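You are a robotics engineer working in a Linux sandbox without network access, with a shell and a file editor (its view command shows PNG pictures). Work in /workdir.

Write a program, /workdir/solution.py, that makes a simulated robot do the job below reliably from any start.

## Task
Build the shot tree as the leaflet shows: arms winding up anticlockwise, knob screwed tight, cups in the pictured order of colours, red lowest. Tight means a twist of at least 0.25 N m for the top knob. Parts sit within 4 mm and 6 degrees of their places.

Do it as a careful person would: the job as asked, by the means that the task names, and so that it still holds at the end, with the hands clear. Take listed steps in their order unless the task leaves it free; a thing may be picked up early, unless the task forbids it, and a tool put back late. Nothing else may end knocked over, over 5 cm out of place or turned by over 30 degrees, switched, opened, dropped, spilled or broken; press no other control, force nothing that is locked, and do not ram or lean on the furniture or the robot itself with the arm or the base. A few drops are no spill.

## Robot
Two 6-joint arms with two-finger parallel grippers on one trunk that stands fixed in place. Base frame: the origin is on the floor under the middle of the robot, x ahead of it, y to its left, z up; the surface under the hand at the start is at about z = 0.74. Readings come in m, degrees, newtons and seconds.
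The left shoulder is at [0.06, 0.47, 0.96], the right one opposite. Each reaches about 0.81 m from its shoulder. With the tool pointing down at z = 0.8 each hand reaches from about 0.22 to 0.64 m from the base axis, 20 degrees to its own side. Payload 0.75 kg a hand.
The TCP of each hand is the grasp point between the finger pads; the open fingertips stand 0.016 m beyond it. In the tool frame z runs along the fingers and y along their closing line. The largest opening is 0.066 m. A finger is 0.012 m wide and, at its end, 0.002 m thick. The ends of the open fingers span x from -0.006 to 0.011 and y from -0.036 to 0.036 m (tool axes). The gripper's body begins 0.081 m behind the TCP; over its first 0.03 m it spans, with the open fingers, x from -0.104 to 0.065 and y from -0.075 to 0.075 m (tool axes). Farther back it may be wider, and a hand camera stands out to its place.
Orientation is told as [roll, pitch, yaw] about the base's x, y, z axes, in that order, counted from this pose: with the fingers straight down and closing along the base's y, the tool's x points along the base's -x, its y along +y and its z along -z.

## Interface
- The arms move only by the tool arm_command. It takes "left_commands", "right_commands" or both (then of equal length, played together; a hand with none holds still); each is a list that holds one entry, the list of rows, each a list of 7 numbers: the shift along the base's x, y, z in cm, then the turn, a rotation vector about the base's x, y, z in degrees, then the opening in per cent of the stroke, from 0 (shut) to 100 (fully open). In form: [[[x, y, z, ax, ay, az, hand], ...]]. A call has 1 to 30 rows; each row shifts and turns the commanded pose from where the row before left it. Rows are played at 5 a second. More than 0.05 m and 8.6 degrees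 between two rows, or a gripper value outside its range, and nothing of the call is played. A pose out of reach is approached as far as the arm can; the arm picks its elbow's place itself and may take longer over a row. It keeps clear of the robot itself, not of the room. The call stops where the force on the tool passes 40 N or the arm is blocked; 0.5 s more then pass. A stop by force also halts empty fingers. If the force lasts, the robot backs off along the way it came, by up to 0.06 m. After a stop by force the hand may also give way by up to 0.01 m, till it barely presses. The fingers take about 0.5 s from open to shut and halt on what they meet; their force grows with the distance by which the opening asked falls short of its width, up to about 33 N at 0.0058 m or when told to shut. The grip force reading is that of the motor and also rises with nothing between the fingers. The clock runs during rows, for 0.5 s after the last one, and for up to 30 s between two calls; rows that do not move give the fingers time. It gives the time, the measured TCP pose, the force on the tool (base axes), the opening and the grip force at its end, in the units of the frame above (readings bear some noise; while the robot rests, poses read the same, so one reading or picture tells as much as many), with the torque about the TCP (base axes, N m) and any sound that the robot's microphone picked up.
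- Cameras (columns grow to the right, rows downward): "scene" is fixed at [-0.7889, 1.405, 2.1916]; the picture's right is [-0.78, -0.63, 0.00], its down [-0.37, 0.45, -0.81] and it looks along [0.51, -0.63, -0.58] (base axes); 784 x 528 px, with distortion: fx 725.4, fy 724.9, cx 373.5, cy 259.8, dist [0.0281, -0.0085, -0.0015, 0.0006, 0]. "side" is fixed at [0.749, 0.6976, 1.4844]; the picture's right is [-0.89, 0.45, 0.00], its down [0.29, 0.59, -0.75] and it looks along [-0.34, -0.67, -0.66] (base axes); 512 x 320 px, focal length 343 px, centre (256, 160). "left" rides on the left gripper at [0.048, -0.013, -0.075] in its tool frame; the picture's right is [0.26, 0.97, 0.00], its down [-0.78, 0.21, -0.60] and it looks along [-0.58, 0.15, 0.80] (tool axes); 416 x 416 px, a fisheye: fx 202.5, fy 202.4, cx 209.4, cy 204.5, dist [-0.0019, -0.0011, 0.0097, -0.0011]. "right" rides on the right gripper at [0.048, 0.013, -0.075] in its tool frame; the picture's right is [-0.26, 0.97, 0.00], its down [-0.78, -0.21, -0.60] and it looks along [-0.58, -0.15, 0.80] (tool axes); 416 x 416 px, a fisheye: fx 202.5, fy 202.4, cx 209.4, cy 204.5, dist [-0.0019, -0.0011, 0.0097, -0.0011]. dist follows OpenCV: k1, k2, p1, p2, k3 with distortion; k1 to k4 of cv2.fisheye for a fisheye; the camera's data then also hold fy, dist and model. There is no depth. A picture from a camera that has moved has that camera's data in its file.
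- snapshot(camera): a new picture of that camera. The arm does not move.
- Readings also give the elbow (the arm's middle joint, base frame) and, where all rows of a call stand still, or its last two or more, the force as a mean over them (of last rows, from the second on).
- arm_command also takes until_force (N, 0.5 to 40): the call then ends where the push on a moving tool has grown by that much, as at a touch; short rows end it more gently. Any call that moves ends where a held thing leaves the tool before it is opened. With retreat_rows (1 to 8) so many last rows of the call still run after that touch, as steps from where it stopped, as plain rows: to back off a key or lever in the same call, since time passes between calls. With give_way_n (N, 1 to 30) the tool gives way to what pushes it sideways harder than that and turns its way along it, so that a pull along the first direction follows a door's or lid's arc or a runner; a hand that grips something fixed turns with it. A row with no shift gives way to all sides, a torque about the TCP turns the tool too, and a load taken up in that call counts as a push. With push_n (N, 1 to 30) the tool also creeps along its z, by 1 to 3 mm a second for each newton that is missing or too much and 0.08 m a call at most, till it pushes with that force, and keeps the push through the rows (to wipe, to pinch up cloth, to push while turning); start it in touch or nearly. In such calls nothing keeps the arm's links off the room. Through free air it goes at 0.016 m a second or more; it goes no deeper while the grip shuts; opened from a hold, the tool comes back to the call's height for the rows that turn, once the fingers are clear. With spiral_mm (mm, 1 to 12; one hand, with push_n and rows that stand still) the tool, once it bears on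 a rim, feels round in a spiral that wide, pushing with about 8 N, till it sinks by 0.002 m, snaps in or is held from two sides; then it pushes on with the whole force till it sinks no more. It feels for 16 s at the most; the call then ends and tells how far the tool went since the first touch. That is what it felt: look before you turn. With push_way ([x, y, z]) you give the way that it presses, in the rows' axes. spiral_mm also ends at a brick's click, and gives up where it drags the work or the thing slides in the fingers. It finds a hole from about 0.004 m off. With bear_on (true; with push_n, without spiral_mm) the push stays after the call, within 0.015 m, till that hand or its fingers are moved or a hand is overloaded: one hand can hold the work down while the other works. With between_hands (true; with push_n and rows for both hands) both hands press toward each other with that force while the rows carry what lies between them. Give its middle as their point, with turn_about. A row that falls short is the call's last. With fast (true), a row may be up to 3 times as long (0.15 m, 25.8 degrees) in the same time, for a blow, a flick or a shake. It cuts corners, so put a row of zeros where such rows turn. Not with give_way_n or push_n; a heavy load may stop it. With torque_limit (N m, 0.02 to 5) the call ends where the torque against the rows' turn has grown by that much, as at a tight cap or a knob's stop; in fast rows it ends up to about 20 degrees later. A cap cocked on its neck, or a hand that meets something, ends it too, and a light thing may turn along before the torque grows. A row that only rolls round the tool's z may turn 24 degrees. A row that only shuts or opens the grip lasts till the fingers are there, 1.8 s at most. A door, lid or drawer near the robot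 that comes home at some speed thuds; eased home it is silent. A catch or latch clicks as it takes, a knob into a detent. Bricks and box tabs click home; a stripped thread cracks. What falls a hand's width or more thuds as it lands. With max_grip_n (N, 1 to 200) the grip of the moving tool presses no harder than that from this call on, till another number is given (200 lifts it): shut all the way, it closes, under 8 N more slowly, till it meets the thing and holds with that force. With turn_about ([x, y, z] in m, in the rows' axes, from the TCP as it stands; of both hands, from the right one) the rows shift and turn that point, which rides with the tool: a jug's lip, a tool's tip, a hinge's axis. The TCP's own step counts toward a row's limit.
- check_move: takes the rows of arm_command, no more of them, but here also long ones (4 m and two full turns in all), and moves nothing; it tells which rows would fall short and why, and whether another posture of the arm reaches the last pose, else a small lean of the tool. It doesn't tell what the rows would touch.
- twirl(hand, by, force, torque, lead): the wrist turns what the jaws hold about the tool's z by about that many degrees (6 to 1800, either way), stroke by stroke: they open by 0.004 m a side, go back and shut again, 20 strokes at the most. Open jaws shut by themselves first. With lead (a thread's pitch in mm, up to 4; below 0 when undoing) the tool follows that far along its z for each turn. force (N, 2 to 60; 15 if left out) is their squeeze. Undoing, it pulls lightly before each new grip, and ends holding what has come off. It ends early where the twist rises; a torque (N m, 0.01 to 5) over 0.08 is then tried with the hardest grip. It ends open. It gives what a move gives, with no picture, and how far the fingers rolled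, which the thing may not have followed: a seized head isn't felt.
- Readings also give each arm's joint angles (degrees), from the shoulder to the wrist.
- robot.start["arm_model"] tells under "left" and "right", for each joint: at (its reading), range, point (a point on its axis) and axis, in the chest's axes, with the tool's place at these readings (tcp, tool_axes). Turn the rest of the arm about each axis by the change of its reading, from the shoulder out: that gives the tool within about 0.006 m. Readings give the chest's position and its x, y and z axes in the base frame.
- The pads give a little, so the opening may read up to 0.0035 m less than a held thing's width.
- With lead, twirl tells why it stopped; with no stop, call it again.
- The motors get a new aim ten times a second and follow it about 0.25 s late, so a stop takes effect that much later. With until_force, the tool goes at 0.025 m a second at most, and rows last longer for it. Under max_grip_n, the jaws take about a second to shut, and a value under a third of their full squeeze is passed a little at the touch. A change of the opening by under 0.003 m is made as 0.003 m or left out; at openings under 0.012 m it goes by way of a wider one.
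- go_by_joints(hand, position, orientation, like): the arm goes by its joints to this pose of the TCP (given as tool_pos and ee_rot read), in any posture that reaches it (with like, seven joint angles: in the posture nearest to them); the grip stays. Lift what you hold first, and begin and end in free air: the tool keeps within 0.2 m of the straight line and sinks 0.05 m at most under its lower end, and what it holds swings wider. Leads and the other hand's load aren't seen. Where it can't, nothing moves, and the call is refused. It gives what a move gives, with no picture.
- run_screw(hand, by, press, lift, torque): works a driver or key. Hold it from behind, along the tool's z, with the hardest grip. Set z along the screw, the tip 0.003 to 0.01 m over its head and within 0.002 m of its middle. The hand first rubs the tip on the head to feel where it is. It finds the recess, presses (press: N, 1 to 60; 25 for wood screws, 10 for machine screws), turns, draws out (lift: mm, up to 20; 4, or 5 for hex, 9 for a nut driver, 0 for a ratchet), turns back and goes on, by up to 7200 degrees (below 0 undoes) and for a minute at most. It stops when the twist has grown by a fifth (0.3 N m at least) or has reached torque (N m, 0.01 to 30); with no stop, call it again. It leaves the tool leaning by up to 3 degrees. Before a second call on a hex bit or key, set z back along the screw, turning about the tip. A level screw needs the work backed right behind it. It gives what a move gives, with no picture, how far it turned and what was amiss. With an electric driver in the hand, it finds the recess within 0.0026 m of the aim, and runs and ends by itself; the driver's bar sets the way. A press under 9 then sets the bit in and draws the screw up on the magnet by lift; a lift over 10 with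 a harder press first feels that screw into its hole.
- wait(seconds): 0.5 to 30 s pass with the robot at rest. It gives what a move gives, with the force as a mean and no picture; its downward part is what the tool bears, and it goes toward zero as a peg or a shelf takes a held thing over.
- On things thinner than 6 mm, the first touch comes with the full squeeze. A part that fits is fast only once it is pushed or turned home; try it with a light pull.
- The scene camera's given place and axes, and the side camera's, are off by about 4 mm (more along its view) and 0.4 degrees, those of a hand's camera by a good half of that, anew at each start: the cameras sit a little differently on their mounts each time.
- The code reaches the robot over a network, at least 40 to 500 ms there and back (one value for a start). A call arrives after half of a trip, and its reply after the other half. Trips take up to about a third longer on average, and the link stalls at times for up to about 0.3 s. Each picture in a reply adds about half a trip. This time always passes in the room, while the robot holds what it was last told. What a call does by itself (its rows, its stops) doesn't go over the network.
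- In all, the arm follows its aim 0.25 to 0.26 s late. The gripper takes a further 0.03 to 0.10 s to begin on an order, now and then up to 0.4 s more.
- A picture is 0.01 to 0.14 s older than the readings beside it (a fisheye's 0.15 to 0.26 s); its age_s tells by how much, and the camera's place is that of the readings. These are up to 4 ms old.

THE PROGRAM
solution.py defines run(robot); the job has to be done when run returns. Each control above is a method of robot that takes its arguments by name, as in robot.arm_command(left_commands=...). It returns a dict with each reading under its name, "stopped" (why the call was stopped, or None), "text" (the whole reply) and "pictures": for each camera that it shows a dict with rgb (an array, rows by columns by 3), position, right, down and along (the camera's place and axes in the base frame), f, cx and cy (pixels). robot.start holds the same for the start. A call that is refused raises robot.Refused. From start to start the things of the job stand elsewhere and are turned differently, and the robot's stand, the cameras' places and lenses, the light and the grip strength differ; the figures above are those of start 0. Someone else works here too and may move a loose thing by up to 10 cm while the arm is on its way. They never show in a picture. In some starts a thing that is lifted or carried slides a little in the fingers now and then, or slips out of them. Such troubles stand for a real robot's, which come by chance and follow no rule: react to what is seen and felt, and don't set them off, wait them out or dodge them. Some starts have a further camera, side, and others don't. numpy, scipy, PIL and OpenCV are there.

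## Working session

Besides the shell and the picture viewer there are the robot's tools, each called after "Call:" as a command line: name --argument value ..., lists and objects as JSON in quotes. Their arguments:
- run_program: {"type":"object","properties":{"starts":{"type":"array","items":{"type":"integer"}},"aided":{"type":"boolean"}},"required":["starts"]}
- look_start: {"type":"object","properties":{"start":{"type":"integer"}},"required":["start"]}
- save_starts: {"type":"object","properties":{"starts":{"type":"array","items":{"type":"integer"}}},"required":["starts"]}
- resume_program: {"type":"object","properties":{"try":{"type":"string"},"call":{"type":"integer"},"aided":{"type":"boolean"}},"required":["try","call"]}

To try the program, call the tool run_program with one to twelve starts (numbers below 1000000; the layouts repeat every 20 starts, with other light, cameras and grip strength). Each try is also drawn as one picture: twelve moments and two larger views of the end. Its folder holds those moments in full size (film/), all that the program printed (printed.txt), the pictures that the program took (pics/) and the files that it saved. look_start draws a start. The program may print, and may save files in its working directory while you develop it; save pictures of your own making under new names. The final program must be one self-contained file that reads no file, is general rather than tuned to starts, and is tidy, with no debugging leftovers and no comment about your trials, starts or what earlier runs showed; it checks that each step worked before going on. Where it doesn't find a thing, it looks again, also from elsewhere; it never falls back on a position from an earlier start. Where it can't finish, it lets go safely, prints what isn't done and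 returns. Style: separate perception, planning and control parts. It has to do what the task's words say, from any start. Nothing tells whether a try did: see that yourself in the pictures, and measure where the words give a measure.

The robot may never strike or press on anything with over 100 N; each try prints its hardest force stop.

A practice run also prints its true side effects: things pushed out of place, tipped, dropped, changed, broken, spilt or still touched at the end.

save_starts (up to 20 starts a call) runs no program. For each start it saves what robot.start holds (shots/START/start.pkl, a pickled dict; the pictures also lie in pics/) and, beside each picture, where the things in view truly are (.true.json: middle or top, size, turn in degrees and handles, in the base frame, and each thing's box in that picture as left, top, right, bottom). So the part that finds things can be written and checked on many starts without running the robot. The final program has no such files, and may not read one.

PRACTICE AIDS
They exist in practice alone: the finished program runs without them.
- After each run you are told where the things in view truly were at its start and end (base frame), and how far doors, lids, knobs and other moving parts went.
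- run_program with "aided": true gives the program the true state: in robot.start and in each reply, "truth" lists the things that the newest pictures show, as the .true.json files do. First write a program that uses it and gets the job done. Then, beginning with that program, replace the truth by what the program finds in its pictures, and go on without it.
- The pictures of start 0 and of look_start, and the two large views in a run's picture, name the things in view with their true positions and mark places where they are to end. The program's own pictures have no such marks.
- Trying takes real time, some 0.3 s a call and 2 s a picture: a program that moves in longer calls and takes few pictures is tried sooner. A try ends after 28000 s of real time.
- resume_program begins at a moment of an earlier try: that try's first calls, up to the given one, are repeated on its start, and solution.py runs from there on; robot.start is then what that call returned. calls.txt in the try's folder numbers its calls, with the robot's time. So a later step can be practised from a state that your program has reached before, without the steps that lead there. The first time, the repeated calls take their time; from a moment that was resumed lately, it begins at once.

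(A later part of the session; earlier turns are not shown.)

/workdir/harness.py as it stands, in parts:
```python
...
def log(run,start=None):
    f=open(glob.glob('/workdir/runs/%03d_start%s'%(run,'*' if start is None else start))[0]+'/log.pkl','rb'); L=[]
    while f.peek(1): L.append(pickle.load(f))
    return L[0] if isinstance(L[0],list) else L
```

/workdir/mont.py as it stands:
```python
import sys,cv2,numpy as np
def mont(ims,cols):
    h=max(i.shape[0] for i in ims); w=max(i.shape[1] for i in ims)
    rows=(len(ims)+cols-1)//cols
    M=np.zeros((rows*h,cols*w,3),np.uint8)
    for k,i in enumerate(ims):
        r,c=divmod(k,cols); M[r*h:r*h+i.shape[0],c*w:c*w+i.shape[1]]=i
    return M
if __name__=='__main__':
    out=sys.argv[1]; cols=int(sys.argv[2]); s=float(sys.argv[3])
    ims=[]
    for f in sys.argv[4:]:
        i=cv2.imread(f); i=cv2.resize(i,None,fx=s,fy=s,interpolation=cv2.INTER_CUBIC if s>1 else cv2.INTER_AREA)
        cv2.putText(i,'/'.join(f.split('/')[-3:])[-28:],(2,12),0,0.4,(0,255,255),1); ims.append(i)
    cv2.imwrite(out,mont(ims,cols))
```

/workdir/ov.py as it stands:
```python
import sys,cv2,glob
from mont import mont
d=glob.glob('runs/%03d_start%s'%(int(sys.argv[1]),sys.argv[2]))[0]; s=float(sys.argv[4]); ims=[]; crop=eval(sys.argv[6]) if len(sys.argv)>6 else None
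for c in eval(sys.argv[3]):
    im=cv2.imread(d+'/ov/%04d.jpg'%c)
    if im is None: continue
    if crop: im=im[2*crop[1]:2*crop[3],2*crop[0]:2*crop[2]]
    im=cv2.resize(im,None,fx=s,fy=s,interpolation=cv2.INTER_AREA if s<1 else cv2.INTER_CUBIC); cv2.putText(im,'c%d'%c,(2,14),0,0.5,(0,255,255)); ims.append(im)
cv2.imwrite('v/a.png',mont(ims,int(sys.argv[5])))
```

Call:
run_program --starts '[500,501,502,508,510,512,514,516]'

```text
start 500: the program ran to its end; ended at 1653 s after 660 calls; force stops 0; side effects: tree arm on the floor; picture: runs/032_start500/film.png
truly, at the start (base frame, m): tree arm middle [0.305, 0.145, 0.75], turned 78.0 degrees; red shot cup middle [0.278, -0.439, 0.768], turned -15.0 degrees; tree arm middle [0.301, -0.27, 0.75], turned -52.0 degrees; orange shot cup middle [0.51, 0.302, 0.768], turned 92.0 degrees; tree arm middle [0.416, 0.19, 0.75], turned -120.0 degrees; yellow shot cup middle [0.608, -0.3, 0.768], turned 170.0 degrees; tree arm middle [0.409, -0.277, 0.75], turned -97.0 degrees; green shot cup middle [0.347, 0.368, 0.768], turned -111.0 degrees; tree arm middle [0.621, 0.022, 0.75], turned -72.0 degrees; teal shot cup middle [0.375, -0.423, 0.768], turned 168.0 degrees; tree arm middle [0.528, -0.207, 0.75], turned 90.0 degrees; blue shot cup middle [0.651, 0.315, 0.768], turned 21.0 degrees; tree arm middle [0.586, 0.186, 0.75], turned 117.0 degrees; purple shot cup middle [0.466, -0.402, 0.768], turned 168.0 degrees; tree arm middle [0.603, -0.14, 0.75], turned 86.0 degrees; pink shot cup middle [0.437, 0.42, 0.768], turned 134.0 degrees
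truly, at the end (base frame, m): tree arm middle [0.517, -0.01, 0.91], turned 0.0 degrees; red shot cup middle [0.278, -0.439, 0.768], turned -15.0 degrees; tree arm middle [0.429, -0.047, 0.847], turned -135.0 degrees; orange shot cup middle [0.51, 0.302, 0.768], turned 92.0 degrees; tree arm middle [0.051, 0.289, 0.021], turned -33.0 degrees; yellow shot cup middle [0.608, -0.3, 0.768], turned 170.0 degrees; tree arm middle [0.465, 0.041, 0.784], turned 90.0 degrees; green shot cup middle [0.347, 0.368, 0.768], turned -111.0 degrees; tree arm middle [0.465, -0.062, 0.868], turned -90.0 degrees; teal shot cup middle [0.375, -0.423, 0.768], turned 168.0 degrees; tree arm middle [0.429, 0.026, 0.805], turned 135.0 degrees; blue shot cup middle [0.651, 0.315, 0.768], turned 21.0 degrees; tree arm middle [0.502, -0.046, 0.889], turned -45.0 degrees; purple shot cup middle [0.466, -0.402, 0.768], turned 168.0 degrees; tree arm middle [0.414, -0.01, 0.826], turned -180.0 degrees; pink shot cup middle [0.437, 0.42, 0.768], turned 134.0 degrees
Setback: the arm slipped out of the left hand
Setback: the arm is not where it was
Setback: the arm slipped out of the right hand
Setback: the tree is not where it was
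Setback: the arm is not where it was
Setback: cannot find the arm
Setback: cannot find the arm
Setback: cannot find the arm
Setback: cannot find the arm
Setback: cannot find the arm
Setback: cannot find the arm
Setback: cannot find the arm
Not done: arm 8 on the post, knob on the stud, knob tight, red cup in its dish, orange cup in its dish, yellow cup in its dish, green cup in its dish, teal cup in its dish, blue cup in its dish, purple cup in its dish, pink cup in its dish
calls 661 real 1937 cpu 273

start 501: the program ran to its end; ended at 846 s after 400 calls; force stops 0; side effects: none; picture: runs/032_start501/film.png
truly, at the start (base frame, m): tree arm middle [0.439, 0.368, 0.75], turned 107.0 degrees; red shot cup middle [0.437, -0.507, 0.768], turned -125.0 degrees; tree arm middle [0.415, -0.279, 0.75], turned 10.0 degrees; orange shot cup middle [0.632, 0.076, 0.768], turned -79.0 degrees; tree arm middle [0.48, 0.16, 0.75], turned -78.0 degrees; yellow shot cup middle [0.611, -0.382, 0.768], turned -159.0 degrees; tree arm middle [0.45, -0.169, 0.75], turned 162.0 degrees; green shot cup middle [0.372, 0.216, 0.768], turned -75.0 degrees; tree arm middle [0.633, -0.045, 0.75], turned -84.0 degrees; teal shot cup middle [0.347, -0.383, 0.768], turned -156.0 degrees; tree arm middle [0.537, -0.405, 0.75], turned -85.0 degrees; blue shot cup middle [0.322, 0.413, 0.768], turned -159.0 degrees; tree arm middle [0.3, 0.001, 0.75], turned -129.0 degrees; purple shot cup middle [0.293, -0.265, 0.768], turned -11.0 degrees; tree arm middle [0.608, -0.209, 0.75], turned -45.0 degrees; pink shot cup middle [0.631, 0.267, 0.768], turned -102.0 degrees
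truly, at the end (base frame, m): tree arm middle [0.517, -0.009, 0.868], turned 1.0 degrees; red shot cup middle [0.437, -0.507, 0.768], turned -125.0 degrees; tree arm middle [0.501, 0.027, 0.889], turned 46.0 degrees; orange shot cup middle [0.632, 0.076, 0.768], turned -79.0 degrees; tree arm middle [0.466, -0.061, 0.826], turned -90.0 degrees; yellow shot cup middle [0.611, -0.382, 0.768], turned -159.0 degrees; tree arm middle [0.414, -0.01, 0.784], turned -180.0 degrees; green shot cup middle [0.372, 0.216, 0.768], turned -75.0 degrees; tree arm middle [0.464, 0.042, 0.91], turned 91.0 degrees; teal shot cup middle [0.347, -0.383, 0.768], turned -156.0 degrees; tree arm middle [0.502, -0.046, 0.847], turned -44.0 degrees; blue shot cup middle [0.322, 0.413, 0.768], turned -159.0 degrees; tree arm middle [0.429, 0.027, 0.93], turned 135.0 degrees; purple shot cup middle [0.293, -0.265, 0.768], turned -11.0 degrees; tree arm middle [0.429, -0.046, 0.805], turned -135.0 degrees; pink shot cup middle [0.631, 0.267, 0.768], turned -102.0 degrees
Setback: the arm slipped out of the left hand
Setback: no way to clear the arm away
Setback: no way to clear the arm away
Setback: no way to clear the arm away
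Setback: the arm slipped out of the right hand
Setback: the knob slipped out of the right hand
Setback: no way to take the knob to its place
Setback: no way to take the knob to its place
Setback: no way to take the knob to its place
Setback: no way to take the knob to its place
Setback: no way to take the knob to its place
Setback: no way to take the knob to its place
Setback: no way to take the knob to its place
Not done: knob on the stud, knob tight, red cup in its dish, orange cup in its dish, yellow cup in its dish, green cup in its dish, teal cup in its dish, blue cup in its dish, purple cup in its dish, pink cup in its dish
calls 401 real 1032 cpu 147

start 502: the program ran to its end; ended at 1835 s after 839 calls; force stops 0; side effects: none; picture: runs/032_start502/film.png
truly, at the start (base frame, m): tree arm middle [0.324, 0.214, 0.75], turned 90.0 degrees; red shot cup middle [0.546, -0.305, 0.768], turned -178.0 degrees; tree arm middle [0.284, -0.173, 0.75], turned -92.0 degrees; orange shot cup middle [0.378, 0.448, 0.768], turned -2.0 degrees; tree arm middle [0.404, 0.248, 0.75], turned 86.0 degrees; yellow shot cup middle [0.477, -0.422, 0.768], turned 109.0 degrees; tree arm middle [0.424, -0.211, 0.75], turned -56.0 degrees; green shot cup middle [0.33, 0.379, 0.768], turned -73.0 degrees; tree arm middle [0.502, 0.181, 0.75], turned 91.0 degrees; teal shot cup middle [0.634, -0.236, 0.768], turned -47.0 degrees; tree arm middle [0.639, 0.039, 0.75], turned -164.0 degrees; blue shot cup middle [0.495, 0.456, 0.768], turned -133.0 degrees; tree arm middle [0.749, 0.325, 0.75], turned -23.0 degrees; purple shot cup middle [0.373, -0.448, 0.768], turned 105.0 degrees; tree arm middle [0.674, 0.178, 0.75], turned 29.0 degrees; pink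 shot cup middle [0.576, 0.288, 0.768], turned -122.0 degrees
truly, at the end (base frame, m): tree arm middle [0.517, -0.012, 0.91], turned -1.0 degrees; red shot cup middle [0.464, 0.087, 0.806], turned 109.0 degrees; tree arm middle [0.414, -0.011, 0.826], turned -180.0 degrees; orange shot cup middle [0.396, 0.058, 0.827], turned 179.0 degrees; tree arm middle [0.466, -0.062, 0.868], turned -90.0 degrees; yellow shot cup middle [0.368, -0.011, 0.848], turned -80.0 degrees; tree arm middle [0.429, 0.025, 0.805], turned 135.0 degrees; green shot cup middle [0.397, -0.081, 0.869], turned -162.0 degrees; tree arm middle [0.465, 0.041, 0.784], turned 90.0 degrees; teal shot cup middle [0.465, -0.108, 0.89], turned -45.0 degrees; tree arm middle [0.429, -0.047, 0.847], turned -135.0 degrees; blue shot cup middle [0.279, 0.141, 0.76], turned -139.0 degrees; tree arm middle [0.501, -0.048, 0.889], turned -46.0 degrees; purple shot cup middle [0.373, -0.448, 0.768], turned 105.0 degrees; tree arm middle [0.503, 0.025, 0.931], turned 43.0 degrees; pink shot cup middle [0.576, 0.288, 0.768], turned -122.0 degrees
Setback: the arm slipped out of the left hand
Setback: the arm is not where it was
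Setback: the tree is not where it was
Setback: the arm slipped out of the left hand
Setback: the arm slipped out of the right hand
Setback: the left wrist cannot follow
Setback: the yellow cup slipped out of the right hand
Setback: the blue cup slipped out of the right hand
Setback: no way to take the blue cup to its place
Setback: no way to take the blue cup to its place
Setback: no way to take the blue cup to its place
Setback: no way to take the blue cup to its place
Setback: no way to take the blue cup to its place
Setback: no way to take the blue cup to its place
Setback: no way to take the blue cup to its place
Not done: blue cup in its dish, purple cup in its dish, pink cup in its dish
calls 840 real 2618 cpu 96

start 508: the program ran to its end; ended at 798 s after 429 calls; force stops 0; side effects: none; picture: runs/032_start508/film.png
truly, at the start (base frame, m): tree arm middle [0.495, 0.404, 0.75], turned 98.0 degrees; red shot cup middle [0.561, -0.229, 0.768], turned 177.0 degrees; tree arm middle [0.332, -0.419, 0.75], turned 3.0 degrees; orange shot cup middle [0.328, 0.339, 0.768], turned -80.0 degrees; tree arm middle [0.636, 0.416, 0.75], turned 103.0 degrees; yellow shot cup middle [0.327, -0.282, 0.768], turned 56.0 degrees; tree arm middle [0.512, -0.129, 0.75], turned 1.0 degrees; green shot cup middle [0.409, 0.264, 0.768], turned 58.0 degrees; tree arm middle [0.485, 0.192, 0.75], turned 87.0 degrees; teal shot cup middle [0.639, -0.299, 0.768], turned -25.0 degrees; tree arm middle [0.452, -0.213, 0.75], turned -22.0 degrees; blue shot cup middle [0.613, 0.242, 0.768], turned -132.0 degrees; tree arm middle [0.623, 0.101, 0.75], turned -65.0 degrees; purple shot cup middle [0.502, -0.372, 0.768], turned -4.0 degrees; tree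 arm middle [0.64, -0.18, 0.75], turned 78.0 degrees; pink shot cup middle [0.383, 0.125, 0.768], turned 174.0 degrees
truly, at the end (base frame, m): tree arm middle [0.517, -0.009, 0.868], turned 1.0 degrees; red shot cup middle [0.561, -0.229, 0.768], turned 177.0 degrees; tree arm middle [0.502, -0.046, 0.847], turned -44.0 degrees; orange shot cup middle [0.328, 0.339, 0.768], turned -80.0 degrees; tree arm middle [0.501, 0.027, 0.889], turned 46.0 degrees; yellow shot cup middle [0.327, -0.282, 0.768], turned 56.0 degrees; tree arm middle [0.466, -0.061, 0.826], turned -90.0 degrees; green shot cup middle [0.409, 0.264, 0.768], turned 58.0 degrees; tree arm middle [0.414, -0.011, 0.784], turned -178.0 degrees; teal shot cup middle [0.639, -0.299, 0.768], turned -25.0 degrees; tree arm middle [0.429, -0.046, 0.805], turned -135.0 degrees; blue shot cup middle [0.613, 0.242, 0.768], turned -132.0 degrees; tree arm middle [0.465, 0.042, 0.91], turned 90.0 degrees; purple shot cup middle [0.502, -0.372, 0.768], turned -4.0 degrees; tree arm middle [0.429, 0.027, 0.93], turned 135.0 degrees; pink shot cup middle [0.383, 0.125, 0.768], turned 174.0 degrees
Setback: the arm slipped out of the right hand
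Setback: the knob slipped out of the right hand
Setback: no way to take the knob to its place
Setback: no way to take the knob to its place
Setback: no way to take the knob to its place
Setback: no way to take the knob to its place
Setback: no way to take the knob to its place
Setback: no way to take the knob to its place
Setback: no way to take the knob to its place
Not done: knob on the stud, knob tight, red cup in its dish, orange cup in its dish, yellow cup in its dish, green cup in its dish, teal cup in its dish, blue cup in its dish, purple cup in its dish, pink cup in its dish
calls 430 real 927 cpu 55

start 510: the program ran to its end; ended at 855 s after 358 calls; force stops 0; side effects: none; picture: runs/032_start510/film.png
truly, at the start (base frame, m): tree arm middle [0.301, 0.194, 0.75], turned 77.0 degrees; red shot cup middle [0.547, -0.14, 0.768], turned 2.0 degrees; tree arm middle [0.288, -0.229, 0.75], turned -101.0 degrees; orange shot cup middle [0.383, 0.357, 0.768], turned 122.0 degrees; tree arm middle [0.394, 0.207, 0.75], turned 87.0 degrees; yellow shot cup middle [0.52, -0.447, 0.768], turned 77.0 degrees; tree arm middle [0.42, -0.187, 0.75], turned -87.0 degrees; green shot cup middle [0.482, 0.401, 0.768], turned 178.0 degrees; tree arm middle [0.524, 0.216, 0.75], turned -178.0 degrees; teal shot cup middle [0.502, -0.231, 0.768], turned -31.0 degrees; tree arm middle [0.546, -0.321, 0.75], turned 11.0 degrees; blue shot cup middle [0.568, 0.423, 0.768], turned -3.0 degrees; tree arm middle [0.625, 0.114, 0.75], turned 177.0 degrees; purple shot cup middle [0.384, -0.332, 0.768], turned -176.0 degrees; tree arm middle [0.633, -0.012, 0.75], turned 63.0 degrees; pink shot cup middle [0.616, 0.335, 0.768], turned 142.0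 degrees
truly, at the end (base frame, m): tree arm middle [0.428, 0.026, 0.805], turned 136.0 degrees; red shot cup middle [0.547, -0.14, 0.768], turned 2.0 degrees; tree arm middle [0.465, 0.042, 0.784], turned 91.0 degrees; orange shot cup middle [0.383, 0.357, 0.768], turned 122.0 degrees; tree arm middle [0.502, 0.027, 0.93], turned 45.0 degrees; yellow shot cup middle [0.52, -0.447, 0.768], turned 77.0 degrees; tree arm middle [0.414, -0.011, 0.826], turned -179.0 degrees; green shot cup middle [0.482, 0.401, 0.768], turned 178.0 degrees; tree arm middle [0.502, -0.046, 0.889], turned -44.0 degrees; teal shot cup middle [0.502, -0.231, 0.768], turned -31.0 degrees; tree arm middle [0.429, -0.047, 0.847], turned -134.0 degrees; blue shot cup middle [0.568, 0.423, 0.768], turned -3.0 degrees; tree arm middle [0.517, -0.01, 0.91], turned 0.0 degrees; purple shot cup middle [0.384, -0.332, 0.768], turned -176.0 degrees; tree arm middle [0.466, -0.061, 0.868], turned -90.0 degrees; pink shot cup middle [0.616, 0.335, 0.768], turned 142.0 degrees
Setback: the arm slipped out of the left hand
Setback: no way to clear the arm away
Setback: no way to clear the arm away
Setback: no way to clear the arm away
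Setback: the arm is not where it was
Setback: the knob slipped out of the right hand
Setback: no way to take the knob to its place
Setback: no way to take the knob to its place
Setback: no way to take the knob to its place
Setback: no way to take the knob to its place
Setback: no way to take the knob to its place
Setback: no way to take the knob to its place
Setback: no way to take the knob to its place
Not done: knob on the stud, knob tight, red cup in its dish, orange cup in its dish, yellow cup in its dish, green cup in its dish, teal cup in its dish, blue cup in its dish, purple cup in its dish, pink cup in its dish
calls 359 real 898 cpu 59

start 512: the program ran to its end; ended at 785 s after 379 calls; force stops 0; side effects: none; picture: runs/032_start512/film.png
truly, at the start (base frame, m): tree arm middle [0.303, 0.05, 0.75], turned 92.0 degrees; red shot cup middle [0.347, -0.274, 0.768], turned 132.0 degrees; tree arm middle [0.358, -0.426, 0.75], turned -117.0 degrees; orange shot cup middle [0.313, 0.208, 0.768], turned 49.0 degrees; tree arm middle [0.438, 0.029, 0.75], turned 178.0 degrees; yellow shot cup middle [0.572, -0.562, 0.768], turned -126.0 degrees; tree arm middle [0.646, -0.394, 0.75], turned 91.0 degrees; green shot cup middle [0.335, 0.323, 0.768], turned 150.0 degrees; tree arm middle [0.512, 0.165, 0.75], turned -42.0 degrees; teal shot cup middle [0.528, -0.452, 0.768], turned 119.0 degrees; tree arm middle [0.473, -0.294, 0.75], turned 93.0 degrees; blue shot cup middle [0.634, 0.019, 0.768], turned 143.0 degrees; tree arm middle [0.677, 0.146, 0.75], turned 30.0 degrees; purple shot cup middle [0.302, -0.542, 0.768], turned -9.0 degrees; tree arm middle [0.605, -0.217, 0.75], turned -106.0 degrees; pink shot cup middle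 [0.52, 0.354, 0.768], turned -170.0 degrees
truly, at the end (base frame, m): tree arm middle [0.429, -0.147, 0.826], turned -135.0 degrees; red shot cup middle [0.347, -0.274, 0.768], turned 132.0 degrees; tree arm middle [0.465, -0.161, 0.847], turned -90.0 degrees; orange shot cup middle [0.313, 0.208, 0.768], turned 49.0 degrees; tree arm middle [0.502, -0.146, 0.868], turned -45.0 degrees; yellow shot cup middle [0.572, -0.562, 0.768], turned -126.0 degrees; tree arm middle [0.606, -0.161, 0.761], turned 161.0 degrees; green shot cup middle [0.335, 0.323, 0.768], turned 150.0 degrees; tree arm middle [0.501, -0.073, 0.91], turned 45.0 degrees; teal shot cup middle [0.528, -0.452, 0.768], turned 119.0 degrees; tree arm middle [0.428, -0.074, 0.784], turned 136.0 degrees; blue shot cup middle [0.634, 0.019, 0.768], turned 143.0 degrees; tree arm middle [0.517, -0.11, 0.889], turned 0.0 degrees; purple shot cup middle [0.302, -0.542, 0.768], turned -9.0 degrees; tree arm middle [0.414, -0.111, 0.805], turned -179.0 degrees; pink shot cup middle [0.52, 0.354, 0.768], turned -170.0 degrees
Setback: the arm slipped out of the right hand
Setback: the arm slipped out of the right hand
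Setback: no way to clear the arm away
Setback: no way to clear the arm away
Setback: no way to clear the arm away
Setback: the tree is not where it was
Setback: no way to take the arm to its place
Setback: no way to take the arm to its place
Setback: no way to take the arm to its place
Setback: no way to take the arm to its place
Setback: no way to take the arm to its place
Setback: no way to take the arm to its place
Setback: no way to take the arm to its place
Setback: no way to take the arm to its place
Not done: arm 8 on the post, knob on the stud, knob tight, red cup in its dish, orange cup in its dish, yellow cup in its dish, green cup in its dish, teal cup in its dish, blue cup in its dish, purple cup in its dish, pink cup in its dish
calls 380 real 862 cpu 55

start 514: the program ran to its end; ended at 839 s after 385 calls; force stops 0; side effects: none; picture: runs/032_start514/film.png
truly, at the start (base frame, m): tree arm middle [0.474, 0.28, 0.75], turned 90.0 degrees; red shot cup middle [0.306, -0.467, 0.768], turned 18.0 degrees; tree arm middle [0.285, -0.257, 0.75], turned -82.0 degrees; orange shot cup middle [0.559, 0.361, 0.768], turned 149.0 degrees; tree arm middle [0.335, 0.185, 0.75], turned 118.0 degrees; yellow shot cup middle [0.589, -0.356, 0.768], turned 52.0 degrees; tree arm middle [0.288, -0.093, 0.75], turned 126.0 degrees; green shot cup middle [0.337, 0.5, 0.768], turned -67.0 degrees; tree arm middle [0.611, 0.455, 0.75], turned -18.0 degrees; teal shot cup middle [0.384, -0.382, 0.768], turned -146.0 degrees; tree arm middle [0.535, -0.234, 0.75], turned 121.0 degrees; blue shot cup middle [0.457, 0.436, 0.768], turned 119.0 degrees; tree arm middle [0.637, 0.244, 0.75], turned -169.0 degrees; purple shot cup middle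 [0.414, -0.148, 0.768], turned 6.0 degrees; tree arm middle [0.632, 0.071, 0.75], turned -27.0 degrees; pink shot cup middle [0.311, 0.42, 0.768], turned -114.0 degrees
truly, at the end (base frame, m): tree arm middle [0.489, 0.274, 0.75], turned 86.0 degrees; red shot cup middle [0.306, -0.467, 0.768], turned 18.0 degrees; tree arm middle [0.414, -0.01, 0.826], turned -180.0 degrees; orange shot cup middle [0.559, 0.361, 0.768], turned 149.0 degrees; tree arm middle [0.474, 0.143, 0.781], turned 75.0 degrees; yellow shot cup middle [0.589, -0.356, 0.768], turned 52.0 degrees; tree arm middle [0.465, 0.042, 0.784], turned 90.0 degrees; green shot cup middle [0.337, 0.5, 0.768], turned -67.0 degrees; tree arm middle [0.429, -0.046, 0.847], turned -135.0 degrees; teal shot cup middle [0.384, -0.382, 0.768], turned -146.0 degrees; tree arm middle [0.429, 0.026, 0.805], turned 135.0 degrees; blue shot cup middle [0.457, 0.436, 0.768], turned 119.0 degrees; tree arm middle [0.637, 0.244, 0.75], turned -169.0 degrees; purple shot cup middle [0.414, -0.148, 0.768], turned 6.0 degrees; tree arm middle [0.465, -0.061, 0.869], turned -90.0 degrees; pink shot cup middle [0.311, 0.42, 0.768], turned -114.0 degrees
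Setback: missed the arm
Setback: the arm is not where it was
Setback: the tree is not where it was
Setback: the arm is not where it was
Setback: cannot get the fingers round the arm
Setback: no way to clear the arm away
Setback: no way to clear the arm away
Setback: no way to clear the arm away
Setback: the left hand is held up
Setback: the arm has shifted
Setback: the arm slipped out of the left hand
Not done: arm 6 on the post, arm 7 on the post, arm 8 on the post, knob on the stud, knob tight, red cup in its dish, orange cup in its dish, yellow cup in its dish, green cup in its dish, teal cup in its dish, blue cup in its dish, purple cup in its dish, pink cup in its dish
calls 386 real 911 cpu 86

start 516: the program ran to its end; ended at 756 s after 331 calls; force stops 0; side effects: none; picture: runs/032_start516/film.png
truly, at the start (base frame, m): tree arm middle [0.291, 0.192, 0.75], turned -68.0 degrees; red shot cup middle [0.304, -0.469, 0.768], turned -131.0 degrees; tree arm middle [0.313, -0.24, 0.75], turned 77.0 degrees; orange shot cup middle [0.515, 0.326, 0.768], turned -41.0 degrees; tree arm middle [0.402, 0.096, 0.75], turned 87.0 degrees; yellow shot cup middle [0.629, -0.515, 0.768], turned 74.0 degrees; tree arm middle [0.407, -0.285, 0.75], turned -96.0 degrees; green shot cup middle [0.415, 0.36, 0.768], turned 50.0 degrees; tree arm middle [0.5, 0.125, 0.75], turned -120.0 degrees; teal shot cup middle [0.403, -0.471, 0.768], turned -154.0 degrees; tree arm middle [0.496, -0.319, 0.75], turned -86.0 degrees; blue shot cup middle [0.547, 0.009, 0.768], turned -5.0 degrees; tree arm middle [0.665, -0.136, 0.75], turned 23.0 degrees; purple shot cup middle [0.428, -0.59, 0.768], turned 28.0 degrees; tree arm middle [0.62, -0.273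, 0.75], turned 77.0 degrees; pink shot cup middle [0.667, 0.345, 0.768], turned 115.0 degrees
truly, at the end (base frame, m): tree arm middle [0.517, -0.11, 0.889], turned 0.0 degrees; red shot cup middle [0.304, -0.469, 0.768], turned -131.0 degrees; tree arm middle [0.414, -0.11, 0.805], turned -180.0 degrees; orange shot cup middle [0.515, 0.326, 0.768], turned -41.0 degrees; tree arm middle [0.465, -0.161, 0.847], turned -90.0 degrees; yellow shot cup middle [0.629, -0.515, 0.768], turned 74.0 degrees; tree arm middle [0.53, -0.172, 0.761], turned -168.0 degrees; green shot cup middle [0.415, 0.36, 0.768], turned 50.0 degrees; tree arm middle [0.502, -0.074, 0.91], turned 45.0 degrees; teal shot cup middle [0.403, -0.471, 0.768], turned -154.0 degrees; tree arm middle [0.429, -0.074, 0.784], turned 135.0 degrees; blue shot cup middle [0.547, 0.009, 0.768], turned -5.0 degrees; tree arm middle [0.502, -0.146, 0.868], turned -45.0 degrees; purple shot cup middle [0.428, -0.59, 0.768], turned 28.0 degrees; tree arm middle [0.429, -0.147, 0.826], turned -135.0 degrees; pink shot cup middle [0.667, 0.345, 0.768], turned 115.0 degrees
Setback: the arm slipped out of the right hand
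Setback: the arm slipped out of the right hand
Setback: the arm is not where it was
Setback: no way to clear the arm away
Setback: no way to clear the arm away
Setback: no way to take the arm to its place
Setback: no way to take the arm to its place
Setback: no way to take the arm to its place
Setback: no way to take the arm to its place
Setback: no way to take the arm to its place
Setback: no way to take the arm to its place
Setback: no way to take the arm to its place
Setback: no way to take the arm to its place
Not done: arm 8 on the post, knob on the stud, knob tight, red cup in its dish, orange cup in its dish, yellow cup in its dish, green cup in its dish, teal cup in its dish, blue cup in its dish, purple cup in its dish, pink cup in its dish
calls 332 real 848 cpu 82
```

```bash
cd /workdir; cat > y2.py <<'EOF'
import harness,glob,re,numpy as np
for d in sorted(glob.glob('runs/0[23]*_start*')):
    m=re.match(r'runs/(\d+)_start(\d+)',d); run,s=int(m[1]),int(m[2])
    if run<26: continue
    try: txt=open(d+'/calls.txt').read()
    except: continue
    try: L=harness.log(run,s)
    except Exception: continue
    for i,(n,k,r) in enumerate(L):
        if r.get('stopped') and 'held thing' in r['stopped']:
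            side='left' if 'left hand' in r['stopped'] else 'right'
            j=i
            while j>0 and not (L[j][0]=='arm_command' and 'max_grip_n' in L[j][1]): j-=1
            p0,p1=np.array(L[j][2][side+'_tool_pos']),np.array(r[side+'_tool_pos'])
            rows=len(k[side+'_commands'][0]); nth=sum(1 for a in L[:j+1] if 'max_grip_n' in a[1])
            print(run,s,i,r['stopped'][:18],'of',rows,'grip#',nth,'dt %.1f'%(r['time_s']-L[j][2]['time_s']),'calls',i-j,'from',p0,'at',p1,'d %.2f'%np.linalg.norm(p1-p0), 'w',L[j][2][side+'_grip_width'])
EOF
python3 y2.py; grep -H "FAULT" runs/032_*/out.txt | cut -c6-120
```

```text
27 101 706 stopped in row 5 ( of 5 grip# 42 dt 23.5 calls 15 from [ 0.47 -0.01  0.96] at [ 0.45 -0.    0.96] d 0.02 w 0.0362
27 103 918 stopped in row 4 ( of 5 grip# 56 dt 26.2 calls 18 from [ 0.46 -0.01  0.95] at [ 0.45 -0.    0.97] d 0.02 w 0.0359
27 103 1671 stopped in row 4 ( of 4 grip# 115 dt 14.7 calls 10 from [0.47 0.01 0.97] at [0.49 0.02 0.98] d 0.02 w 0.0359
27 109 167 stopped in row 6 ( of 7 grip# 7 dt 1.6 calls 1 from [0.48 0.4  0.76] at [0.48 0.4  0.81] d 0.06 w 0.0353
27 115 1322 stopped in row 4 ( of 5 grip# 71 dt 21.5 calls 14 from [ 0.46 -0.01  0.96] at [0.49 0.02 0.96] d 0.04 w 0.0355
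27 115 1629 stopped in row 5 ( of 5 grip# 86 dt 24.4 calls 16 from [ 0.49 -0.    0.96] at [0.51 0.02 0.96] d 0.04 w 0.036
27 115 2236 stopped in row 1 ( of 5 grip# 126 dt 1.1 calls 1 from [0.5  0.01 0.98] at [0.5  0.01 0.98] d 0.00 w 0.035
27 115 2391 stopped in row 5 ( of 5 grip# 135 dt 12.5 calls 8 from [0.5  0.01 0.97] at [0.49 0.02 0.98] d 0.01 w 0.036
27 115 2641 stopped in row 5 ( of 5 grip# 151 dt 5.0 calls 3 from [0.5  0.02 0.96] at [0.49 0.01 0.96] d 0.00 w 0.0342
30 309 67 stopped in row 7 ( of 7 grip# 2 dt 2.4 calls 1 from [ 0.57 -0.04  0.77] at [ 0.57 -0.04  0.82] d 0.05 w 0.0453
30 310 301 stopped in row 5 ( of 20 grip# 11 dt 4.4 calls 3 from [0.31 0.12 0.76] at [0.36 0.06 0.88] d 0.15 w 0.0355
30 310 338 stopped in row 6 ( of 7 grip# 13 dt 1.6 calls 1 from [ 0.3  -0.08  0.76] at [ 0.3  -0.07  0.82] d 0.05 w 0.0355
31 405 247 stopped in row 11  of 14 grip# 7 dt 11.4 calls 4 from [0.59 0.45 0.77] at [0.34 0.12 0.82] d 0.43 w 0.0353
31 407 298 stopped in row 6 ( of 7 grip# 10 dt 1.9 calls 1 from [0.5  0.04 0.76] at [0.5  0.04 0.82] d 0.05 w 0.0439
32 500 196 stopped in row 7 ( of 23 grip# 6 dt 4.7 calls 3 from [ 0.28 -0.31  0.76] at [ 0.39 -0.22  0.88] d 0.18 w 0.0353
32 501 319 stopped in row 7 ( of 7 grip# 12 dt 2.2 calls 1 from [ 0.36 -0.15  0.77] at [ 0.36 -0.15  0.82] d 0.05 w 0.0452
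32 502 287 stopped in row 7 ( of 7 grip# 10 dt 2.3 calls 1 from [0.28 0.05 0.76] at [0.28 0.05 0.81] d 0.06 w 0.0351
32 502 301 stopped in row 7 ( of 7 grip# 11 dt 1.9 calls 1 from [0.27 0.03 0.76] at [0.27 0.03 0.81] d 0.05 w 0.0353
32 512 164 stopped in row 5 ( of 7 grip# 6 dt 1.7 calls 1 from [ 0.65 -0.45  0.76] at [ 0.65 -0.45  0.82] d 0.05 w 0.0352
32 514 381 stopped in row 20  of 20 grip# 9 dt 6.9 calls 2 from [0.38 0.18 0.75] at [0.46 0.1  0.89] d 0.18 w 0.0353
32 516 49 stopped in row 7 ( of 7 grip# 1 dt 2.3 calls 1 from [ 0.62 -0.16  0.76] at [ 0.62 -0.16  0.81] d 0.05 w 0.0351
032_start500/out.txt:FAULTS {'arm': {0}, 'knob': {0}, 'cup': {4, 6}} 7
032_start500/out.txt:FAULT drop arm [463.73   0.13 288.8 ] 26.628758803202384
032_start500/out.txt:FAULT tree
032_start501/out.txt:FAULTS {'arm': {5}, 'knob': {0}, 'cup': {2, 5}} -1
032_start501/out.txt:FAULT drop arm [323.07 -35.73 195.63] 15.612069764485561
032_start501/out.txt:FAULT drop knob [427.22 -26.8  298.5 ] 6.394770217358802
032_start502/out.txt:FAULTS {'arm': {3}, 'knob': set(), 'cup': {2, 6}} 7
032_start502/out.txt:FAULT drop arm [465.51  11.82 269.75] 33.739923886485975
032_start502/out.txt:FAULT tree
032_start502/out.txt:FAULT drop yellow cup [ 500.12 -381.63   70.18] 1.4725417974735555
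032_start502/out.txt:FAULT drop blue cup [319.29 111.35 143.66] 20.30468473335587
032_start508/out.txt:FAULTS {'arm': {3}, 'knob': {0}, 'cup': {5, 7}} -1
032_start508/out.txt:FAULT drop arm [516.68 -99.55 265.75] 18.316185456307224
032_start508/out.txt:FAULT drop knob [376.92 -24.37 156.39] 6.466816516129975
032_start510/out.txt:FAULTS {'arm': {0}, 'knob': {0}, 'cup': {2, 6}} -1
032_start510/out.txt:FAULT drop arm [529.79  22.96 270.01] 13.989545786875345
032_start510/out.txt:FAULT drop knob [320.04 -47.32 265.81] 23.04357781046757
032_start512/out.txt:FAULTS {'arm': {5}, 'knob': {0}, 'cup': {2, 6}} 7
032_start512/out.txt:FAULT drop arm [ 536.81 -163.04  276.38] 19.276520309220235
032_start512/out.txt:FAULT tree
032_start514/out.txt:FAULTS {'arm': {6}, 'knob': {0}, 'cup': {1, 7}} 2
032_start514/out.txt:FAULT tree
032_start514/out.txt:FAULT drop arm [468.69  97.22 133.98] 55.86352600921788
032_start516/out.txt:FAULTS {'arm': {0}, 'knob': set(), 'cup': {2, 7}} 16
032_start516/out.txt:FAULT drop arm [ 495.47 -177.34  221.87] 35.936486253873575
```

```bash
cd /workdir; cat > y3.py <<'EOF'
import sys,cv2,glob,numpy as np
# last film frames, cropped about the tree
run=sys.argv[1]; ims=[]
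for s in sys.argv[2:]:
    f=sorted(glob.glob(f'runs/{run}_start{s}/film/*.png'))[-1]; im=cv2.imread(f); h,w=im.shape[:2]
    im=cv2.resize(im[int(h*.12):int(h*.72),int(w*.22):int(w*.72)],(480,390),interpolation=cv2.INTER_CUBIC); cv2.putText(im,s,(5,20),0,0.7,(0,255,255),2); ims.append(im)
while len(ims)%3: ims.append(ims[0]*0)
cv2.imwrite('v/a.png',np.vstack([np.hstack(ims[i:i+3]) for i in range(0,len(ims),3)]))
EOF
python3 y3.py 032 501 508 510 502 512 516 514 500; for s in 501 508 510; do grep -A12 "FAULT drop knob" runs/032_start$s/out.txt | grep -E "again|in place|relay|TROUBLE" | sed 's/np.float64//g' | cut -c1-420; done
```

```text
c379 TROUBLE the knob slipped out of the right hand
   in place 0.0 [426.96 -26.37   0.  ] 0.0
   again knob [(((0.5208532124757767), (0.25), 0), array([ 0.46, -0.09, -0.  ])), (((0.3063063735763232), (0.09166666666666667), 0), array([ 0.36, -0.04,  0.  ])), (((0.5502088288466136), (0.3666666666666667), 1), array([ 0.45, -0.09,  0.02])), (((0.3965235964296767), (0.265527950310559), 1), array([ 0.36, -0.03,  0.02])), (((0.365111854341295), (0.19444444444444445), 2), array([ 0.46, -0.09,  0.04])), (((0.238069049
   in place 0.0 [426.96 -26.37   0.  ] 0.0
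c423 TROUBLE the knob slipped out of the right hand
   in place 0.6 [381.37 -35.46  -0.05] 0.025065166938591437
   again knob [(((1.0019358924457005), (0.7857142857142857), 0), array([ 0.4 , -0.02,  0.  ])), (((0.5604511310656866), (0.3645833333333333), 0), array([ 0.4 , -0.07, -0.  ])), (((0.3968565909974817), (0.2807971014492754), 1), array([ 0.37, -0.05,  0.02])), (((0.4436456685264905), (0.3333333333333333), 1), array([0.22, 0.26, 0.02])), (((0.6753318277852876), (0.5714285714285714), 2), array([0.22, 0.26, 0.04])), (((0.3
c428 relay inf inf
c428 TROUBLE no way to take the knob to its place
c348 TROUBLE the knob slipped out of the right hand
   in place 0.2025691699604743 [324.91 -51.52   0.05] 0.07194083020717192
   again knob [(((0.8488519620019209), (0.520703933747412), 0), array([ 0.32, -0.08, -0.  ])), (((0.5497307058085095), (0.36363636363636365), 0), array([0.22, 0.01, 0.  ])), (((1.220070242881775), (0.984375), 1), array([ 0.32, -0.09,  0.02])), (((0.48536741733551025), (0.375), 1), array([0.22, 0.03, 0.02])), (((0.6587404509693939), (0.43167701863354035), 2), array([ 0.31, -0.07,  0.04])), (((0.3609504858995306), (0.2
c353 relay inf inf
c353 TROUBLE no way to take the knob to its place
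```

View /workdir/v/a.png

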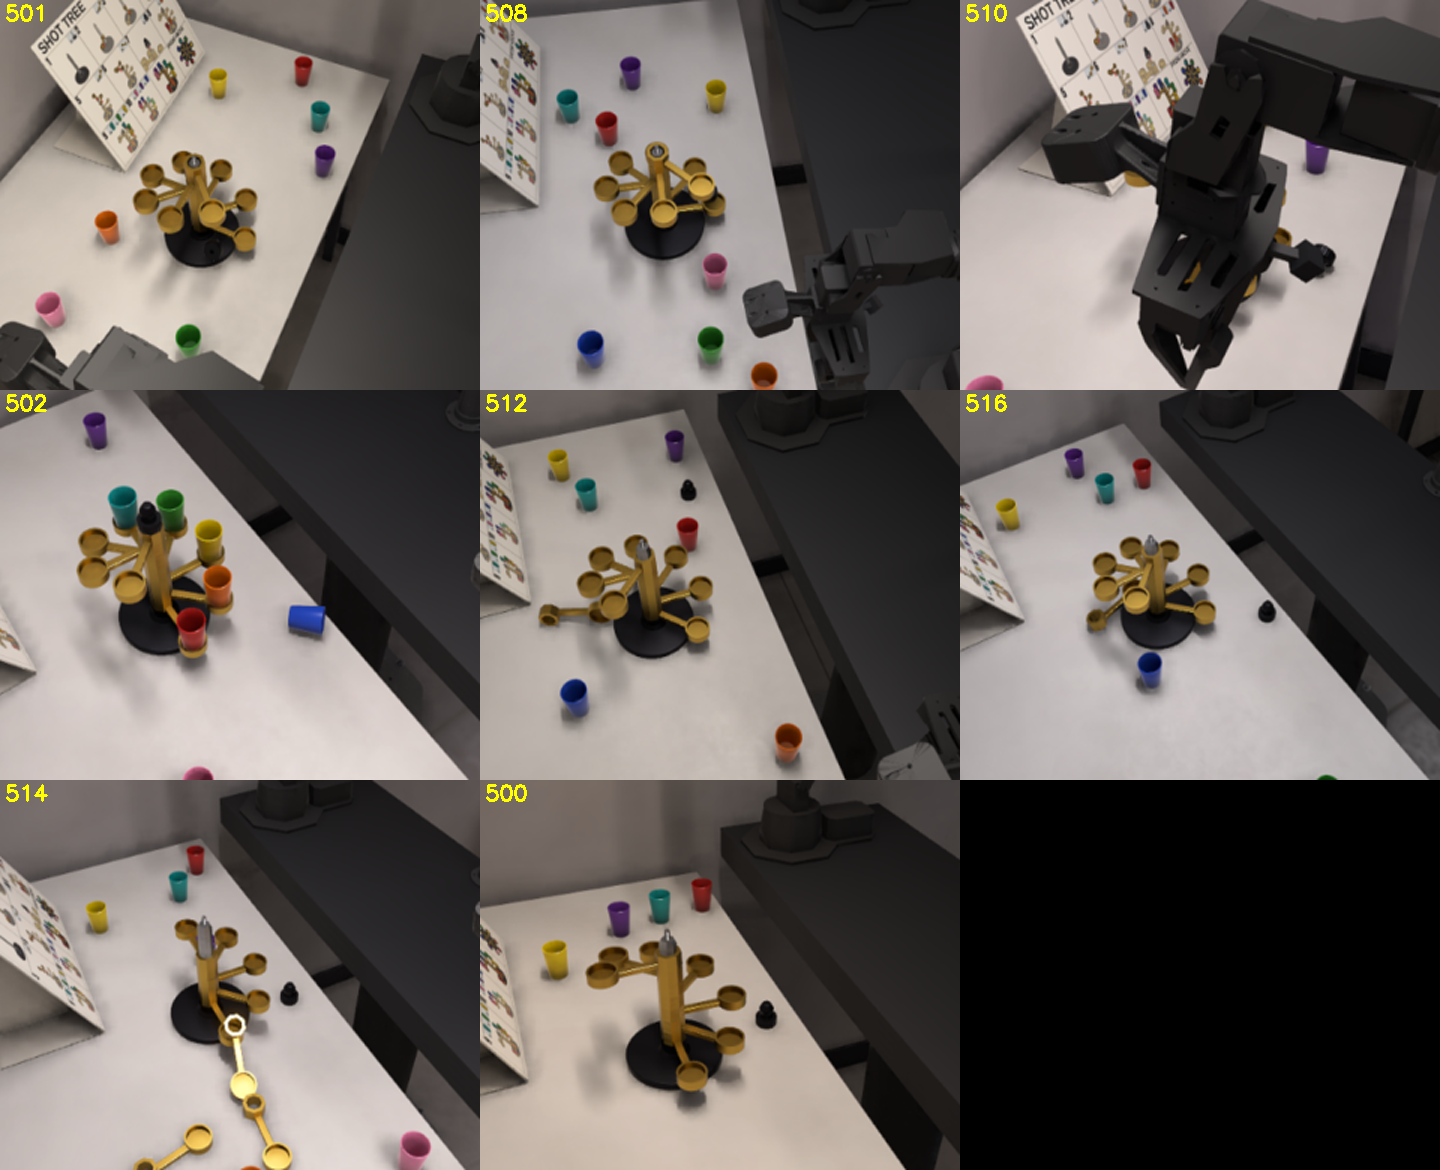

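```bash
cd /workdir; f(){ grep -vE "^   (travel|path|align|look|again|in place)|straight|seat|thread" runs/032_start$1/out.txt | sed 's/np.float64//g' | cut -c1-130; }; f 500 | sed -n 2,75p; echo; f 514 | sed -n 2,90p
```

```text
   rough 57 [0.84 2.05 5.16]
yaw [ 1  1  1  0  0  0  2  5  8  9 11 12 12 10  7  4  3  3  2  2  2  1  1]
yaw [ 0  0  2  3  3  1  3  6 11 16 18 20 20 18 14  8  5  4  5  4  2  1  0]
c42 tree [474.63 -10.69] 89.9952
c42 ===== arm 1 on the post
c42 reach arm left tilt 34 top az 180 cost 0.5
   grip 0.0353 0.036
FAULT drop arm [463.73   0.13 288.8 ] 26.628758803202384
c52 TROUBLE the arm slipped out of the left hand
Setback: the arm slipped out of the left hand
c53 search arm
c57 ===== arm 1 on the post
c57 reach arm right tilt 30 top az 0 cost 0.5
   grip 0.0353 0.036
c99 released at 0.1074 0.0739
c99 search purple cup
c103 ===== arm 2 on the post
c103 reach arm right tilt 34 top az -135 cost 0.5
   grip 0.0353 0.036
c134 released at 0.11 0.0555
c134 ===== arm 3 on the post
c134 reach arm right tilt 34 top az 180 cost 0.5
c137 TROUBLE the arm is not where it was
Setback: the arm is not where it was
c137 search arm
c141 ===== arm 3 on the post
c141 relay inf 0.5478
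c141 reach arm right tilt 15 below az -45 cost 0.0
   grip 0.0353 0.036
c147 put down arm right [ 0.39 -0.3   0.  ]
c156 search arm
c161 reach arm right tilt 34 top az 180 cost 0.5
   grip 0.0353 0.036
c185 released at 0.1102 0.0347
c185 ===== arm 4 on the post
c185 reach arm right tilt 30 top az -135 cost 0.5
   grip 0.0353 0.036
c196 TROUBLE the arm slipped out of the right hand
Setback: the arm slipped out of the right hand
c198 search arm
c202 ===== arm 4 on the post
c202 reach arm right tilt 38 top az -135 cost 0.6
   grip 0.0353 0.036
c223 released at 0.0977 0.0012
c223 ===== arm 5 on the post
c223 reach arm left tilt 38 top az 0 cost 2.6
   grip 0.0353 0.036
FAULT tree
c233 TROUBLE the tree is not where it was
Setback: the tree is not where it was
c235 put down arm left [0.4  0.19 0.  ]
   tree again 0.4383365 [473. -11.] -10.0 7.4828357900072175 3.7789626621715646
c250 tree now [474.56 -11.04] 90.6759
c250 ===== arm 5 on the post
c250 reach arm left tilt 34 top az 0 cost 2.0
   grip 0.0353 0.036
c272 released at 0.1186 0.0011
c272 ===== arm 6 on the post
c272 relay inf 0.9296
c272 reach arm left tilt 25 below az -135 cost 0.0
   grip 0.0353 0.036
c279 put down arm left [0.37 0.25 0.  ]
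c288 reach arm left tilt 38 top az 45 cost 1.1
   grip 0.0353 0.036
c308 released at 0.1389 0.0004
c308 ===== arm 7 on the post
c308 relay inf 2.0721
c308 reach arm left tilt 25 below az 180 dish cost 0.8
   grip 0.0451 0.046
c314 put down arm left [ 0.39 -0.18  0.  ]
   in hand [0.26, 0.19, 0.14, 0.19, 0.21, 0.32, 0.22, 0.23, 0.3, 0.77, 1.0, 0.63, 0.51, 0.42, 0.44, 0.23, 0.2]
c324 reach arm right tilt 34 top az 0 cost 0.6
   grip 0.0353 0.036
c346 released at 0.16 0.0005

   rough 52 [0.93 2.37 4.51]
weak arm 0.44397274
weak knob 0.41000584
yaw [ 0  0  1  2  2  2  2  2  3  6 10 11 11 11  8  4  2  2  2  2  2  0  0]
yaw [ 0  0  1  3  4  5  5  4  6 14 20 22 20 18 13  8  5  3  2  2  2  0  0]
c42 tree [464.92  -7.99] 89.864
c42 ===== arm 1 on the post
c42 reach arm left tilt 34 top az 180 cost 0.5
   grip 0.0451 0.036
c47 TROUBLE missed the arm
Setback: missed the arm
c49 ===== arm 1 on the post
c49 reach arm left tilt 30 top az 180 cost 0.8
   grip 0.0352 0.036
c94 released at 0.118 0.0845
c94 search blue cup
c99 ===== arm 2 on the post
c99 reach arm left tilt 34 top az 135 cost 0.5
c103 TROUBLE the arm is not where it was
Setback: the arm is not where it was
c104 search arm
c108 search arm
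c112 ===== arm 2 on the post
c112 reach arm left tilt 34 top az 135 cost 0.5
   grip 0.0352 0.036
FAULT tree
c121 TROUBLE the tree is not where it was
Setback: the tree is not where it was
c123 put down arm left [0.57 0.17 0.  ]
   tree again 0.78883797 [464.  -8.] -4.0 7.000984277522129 1.3472293524519596
yaw [ 1  1  1  1  1  0  1  5  9 11 13 13 13 10  8  4  2  3  2  2  2  2  1]
yaw [ 0  1  2  2  3  2  4  9 17 22 26 27 26 19 14  7  3  3  3  2  2  1  0]
c145 tree now [464.93  -8.35] 90.5443
c145 search teal cup
c149 search blue cup
c155 search arm
c166 ===== arm 2 on the post
c166 reach arm right tilt 34 top az -135 cost 0.5
   grip 0.0352 0.036
c219 released at 0.1087 0.0542
c219 ===== arm 3 on the post
c219 reach arm right tilt 34 top az 180 cost 0.5
   grip 0.0352 0.036
c242 released at 0.1066 0.0311
c242 ===== arm 4 on the post
c242 reach arm left tilt 34 top az 135 cost 1.4
   grip 0.0352 0.036
c265 released at 0.1041 0.0076
c265 ===== arm 5 on the post
c265 reach arm left tilt 30 top az 0 cost 2.2
   grip 0.0352 0.036
c301 released at 0.1186 0.0011
c301 search blue cup
c306 ===== arm 6 on the post
c306 reach arm left tilt 38 top az 45 cost 0.9
c309 TROUBLE the arm is not where it was
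Setback: the arm is not where it was
c309 search arm
c321 reach arm left tilt 140 top az -45 cost 1.4
c331 TROUBLE cannot get the fingers round the arm
Setback: cannot get the fingers round the arm
c332 search yellow cup
c337 ===== arm 6 on the post
c337 TROUBLE no way to clear the arm away
Setback: no way to clear the arm away
c337 ===== arm 6 on the post
c337 TROUBLE no way to clear the arm away
Setback: no way to clear the arm away
c337 ===== arm 6 on the post
c337 TROUBLE no way to clear the arm away
Setback: no way to clear the arm away
c337 ===== arm 6 on the post
c337 reach arm left tilt 30 top az -45 cost 2.0
c341 TROUBLE the left hand is held up
Setback: the left hand is held up
c342 ===== arm 6 on the post
c342 reach arm left tilt 30 top az 45 cost 2.7
c344 TROUBLE the arm has shifted
Setback: the arm has shifted
c345 search arm
c352 ===== arm 6 on the post
c352 relay inf 0.6952
c352 reach arm left tilt 15 below az 135 cost 0.0
   grip 0.0353 0.036
c359 put down arm left [0.39 0.18 0.  ]
c368 search blue cup
c373 reach arm left tilt 38 top az 45 cost 0.6
   grip 0.0353 0.036
FAULT drop arm [468.69  97.22 133.98] 55.86352600921788
```

```bash
cd /workdir; sed -n 8,24p runs/032_start514/out.txt | cut -c1-170; python3 ov.py 32 514 "[44,46,102,103,106,110,309,311,324]" 0.5 3
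```

```text
   travel c41 l [ 0.02  0.25  0.3  -0.1  -0.4   0.17]
   look c42 tre:0.81/0.89/1 arm:0.51/0.47/3 n 6
yaw [ 0  0  1  3  4  5  5  4  6 14 20 22 20 18 13  8  5  3  2  2  2  0  0]
c42 tree [464.92  -7.99] 89.864
c42 ===== arm 1 on the post
c42 reach arm left tilt 34 top az 180 cost 0.5
   travel c43 l [ 0.1  -0.61  0.01  0.03  0.34  0.07]
   look c44 tre:0.20/0.47/0 arm:1.00/0.52/9 n 6
   path c45 l at [316.25 217.59  19.87] err [ 0.12 -0.12  1.21] [ 0.02 -0.   -0.02] F [-0.4  0.1 -0.9] T [-0.07  0.    0.02] w 53.0
   look c46 arm:1.00/0.35/10 n 3
   align [0.42 1.19 0.07]
   grip 0.0451 0.036
c47 TROUBLE missed the arm
Setback: missed the arm
   path c49 l at [314.61 216.89  59.94] err [-1.3  -0.1  -0.12] [-0.05  0.42 -0.09] F [-0.9  0.2 -0.3] T [0.03 0.06 0.06] w 62.1
c49 ===== arm 1 on the post
c49 reach arm left tilt 30 top az 180 cost 0.8[ WARN:0@0.019] global loadsave.cpp:275 findDecoder imread_('runs/032_start514/ov/0102.jpg'): can't open/read file: check file path/integrity
[ WARN:0@0.031] global loadsave.cpp:275 findDecoder imread_('runs/032_start514/ov/0324.jpg'): can't open/read file: check file path/integrity
```

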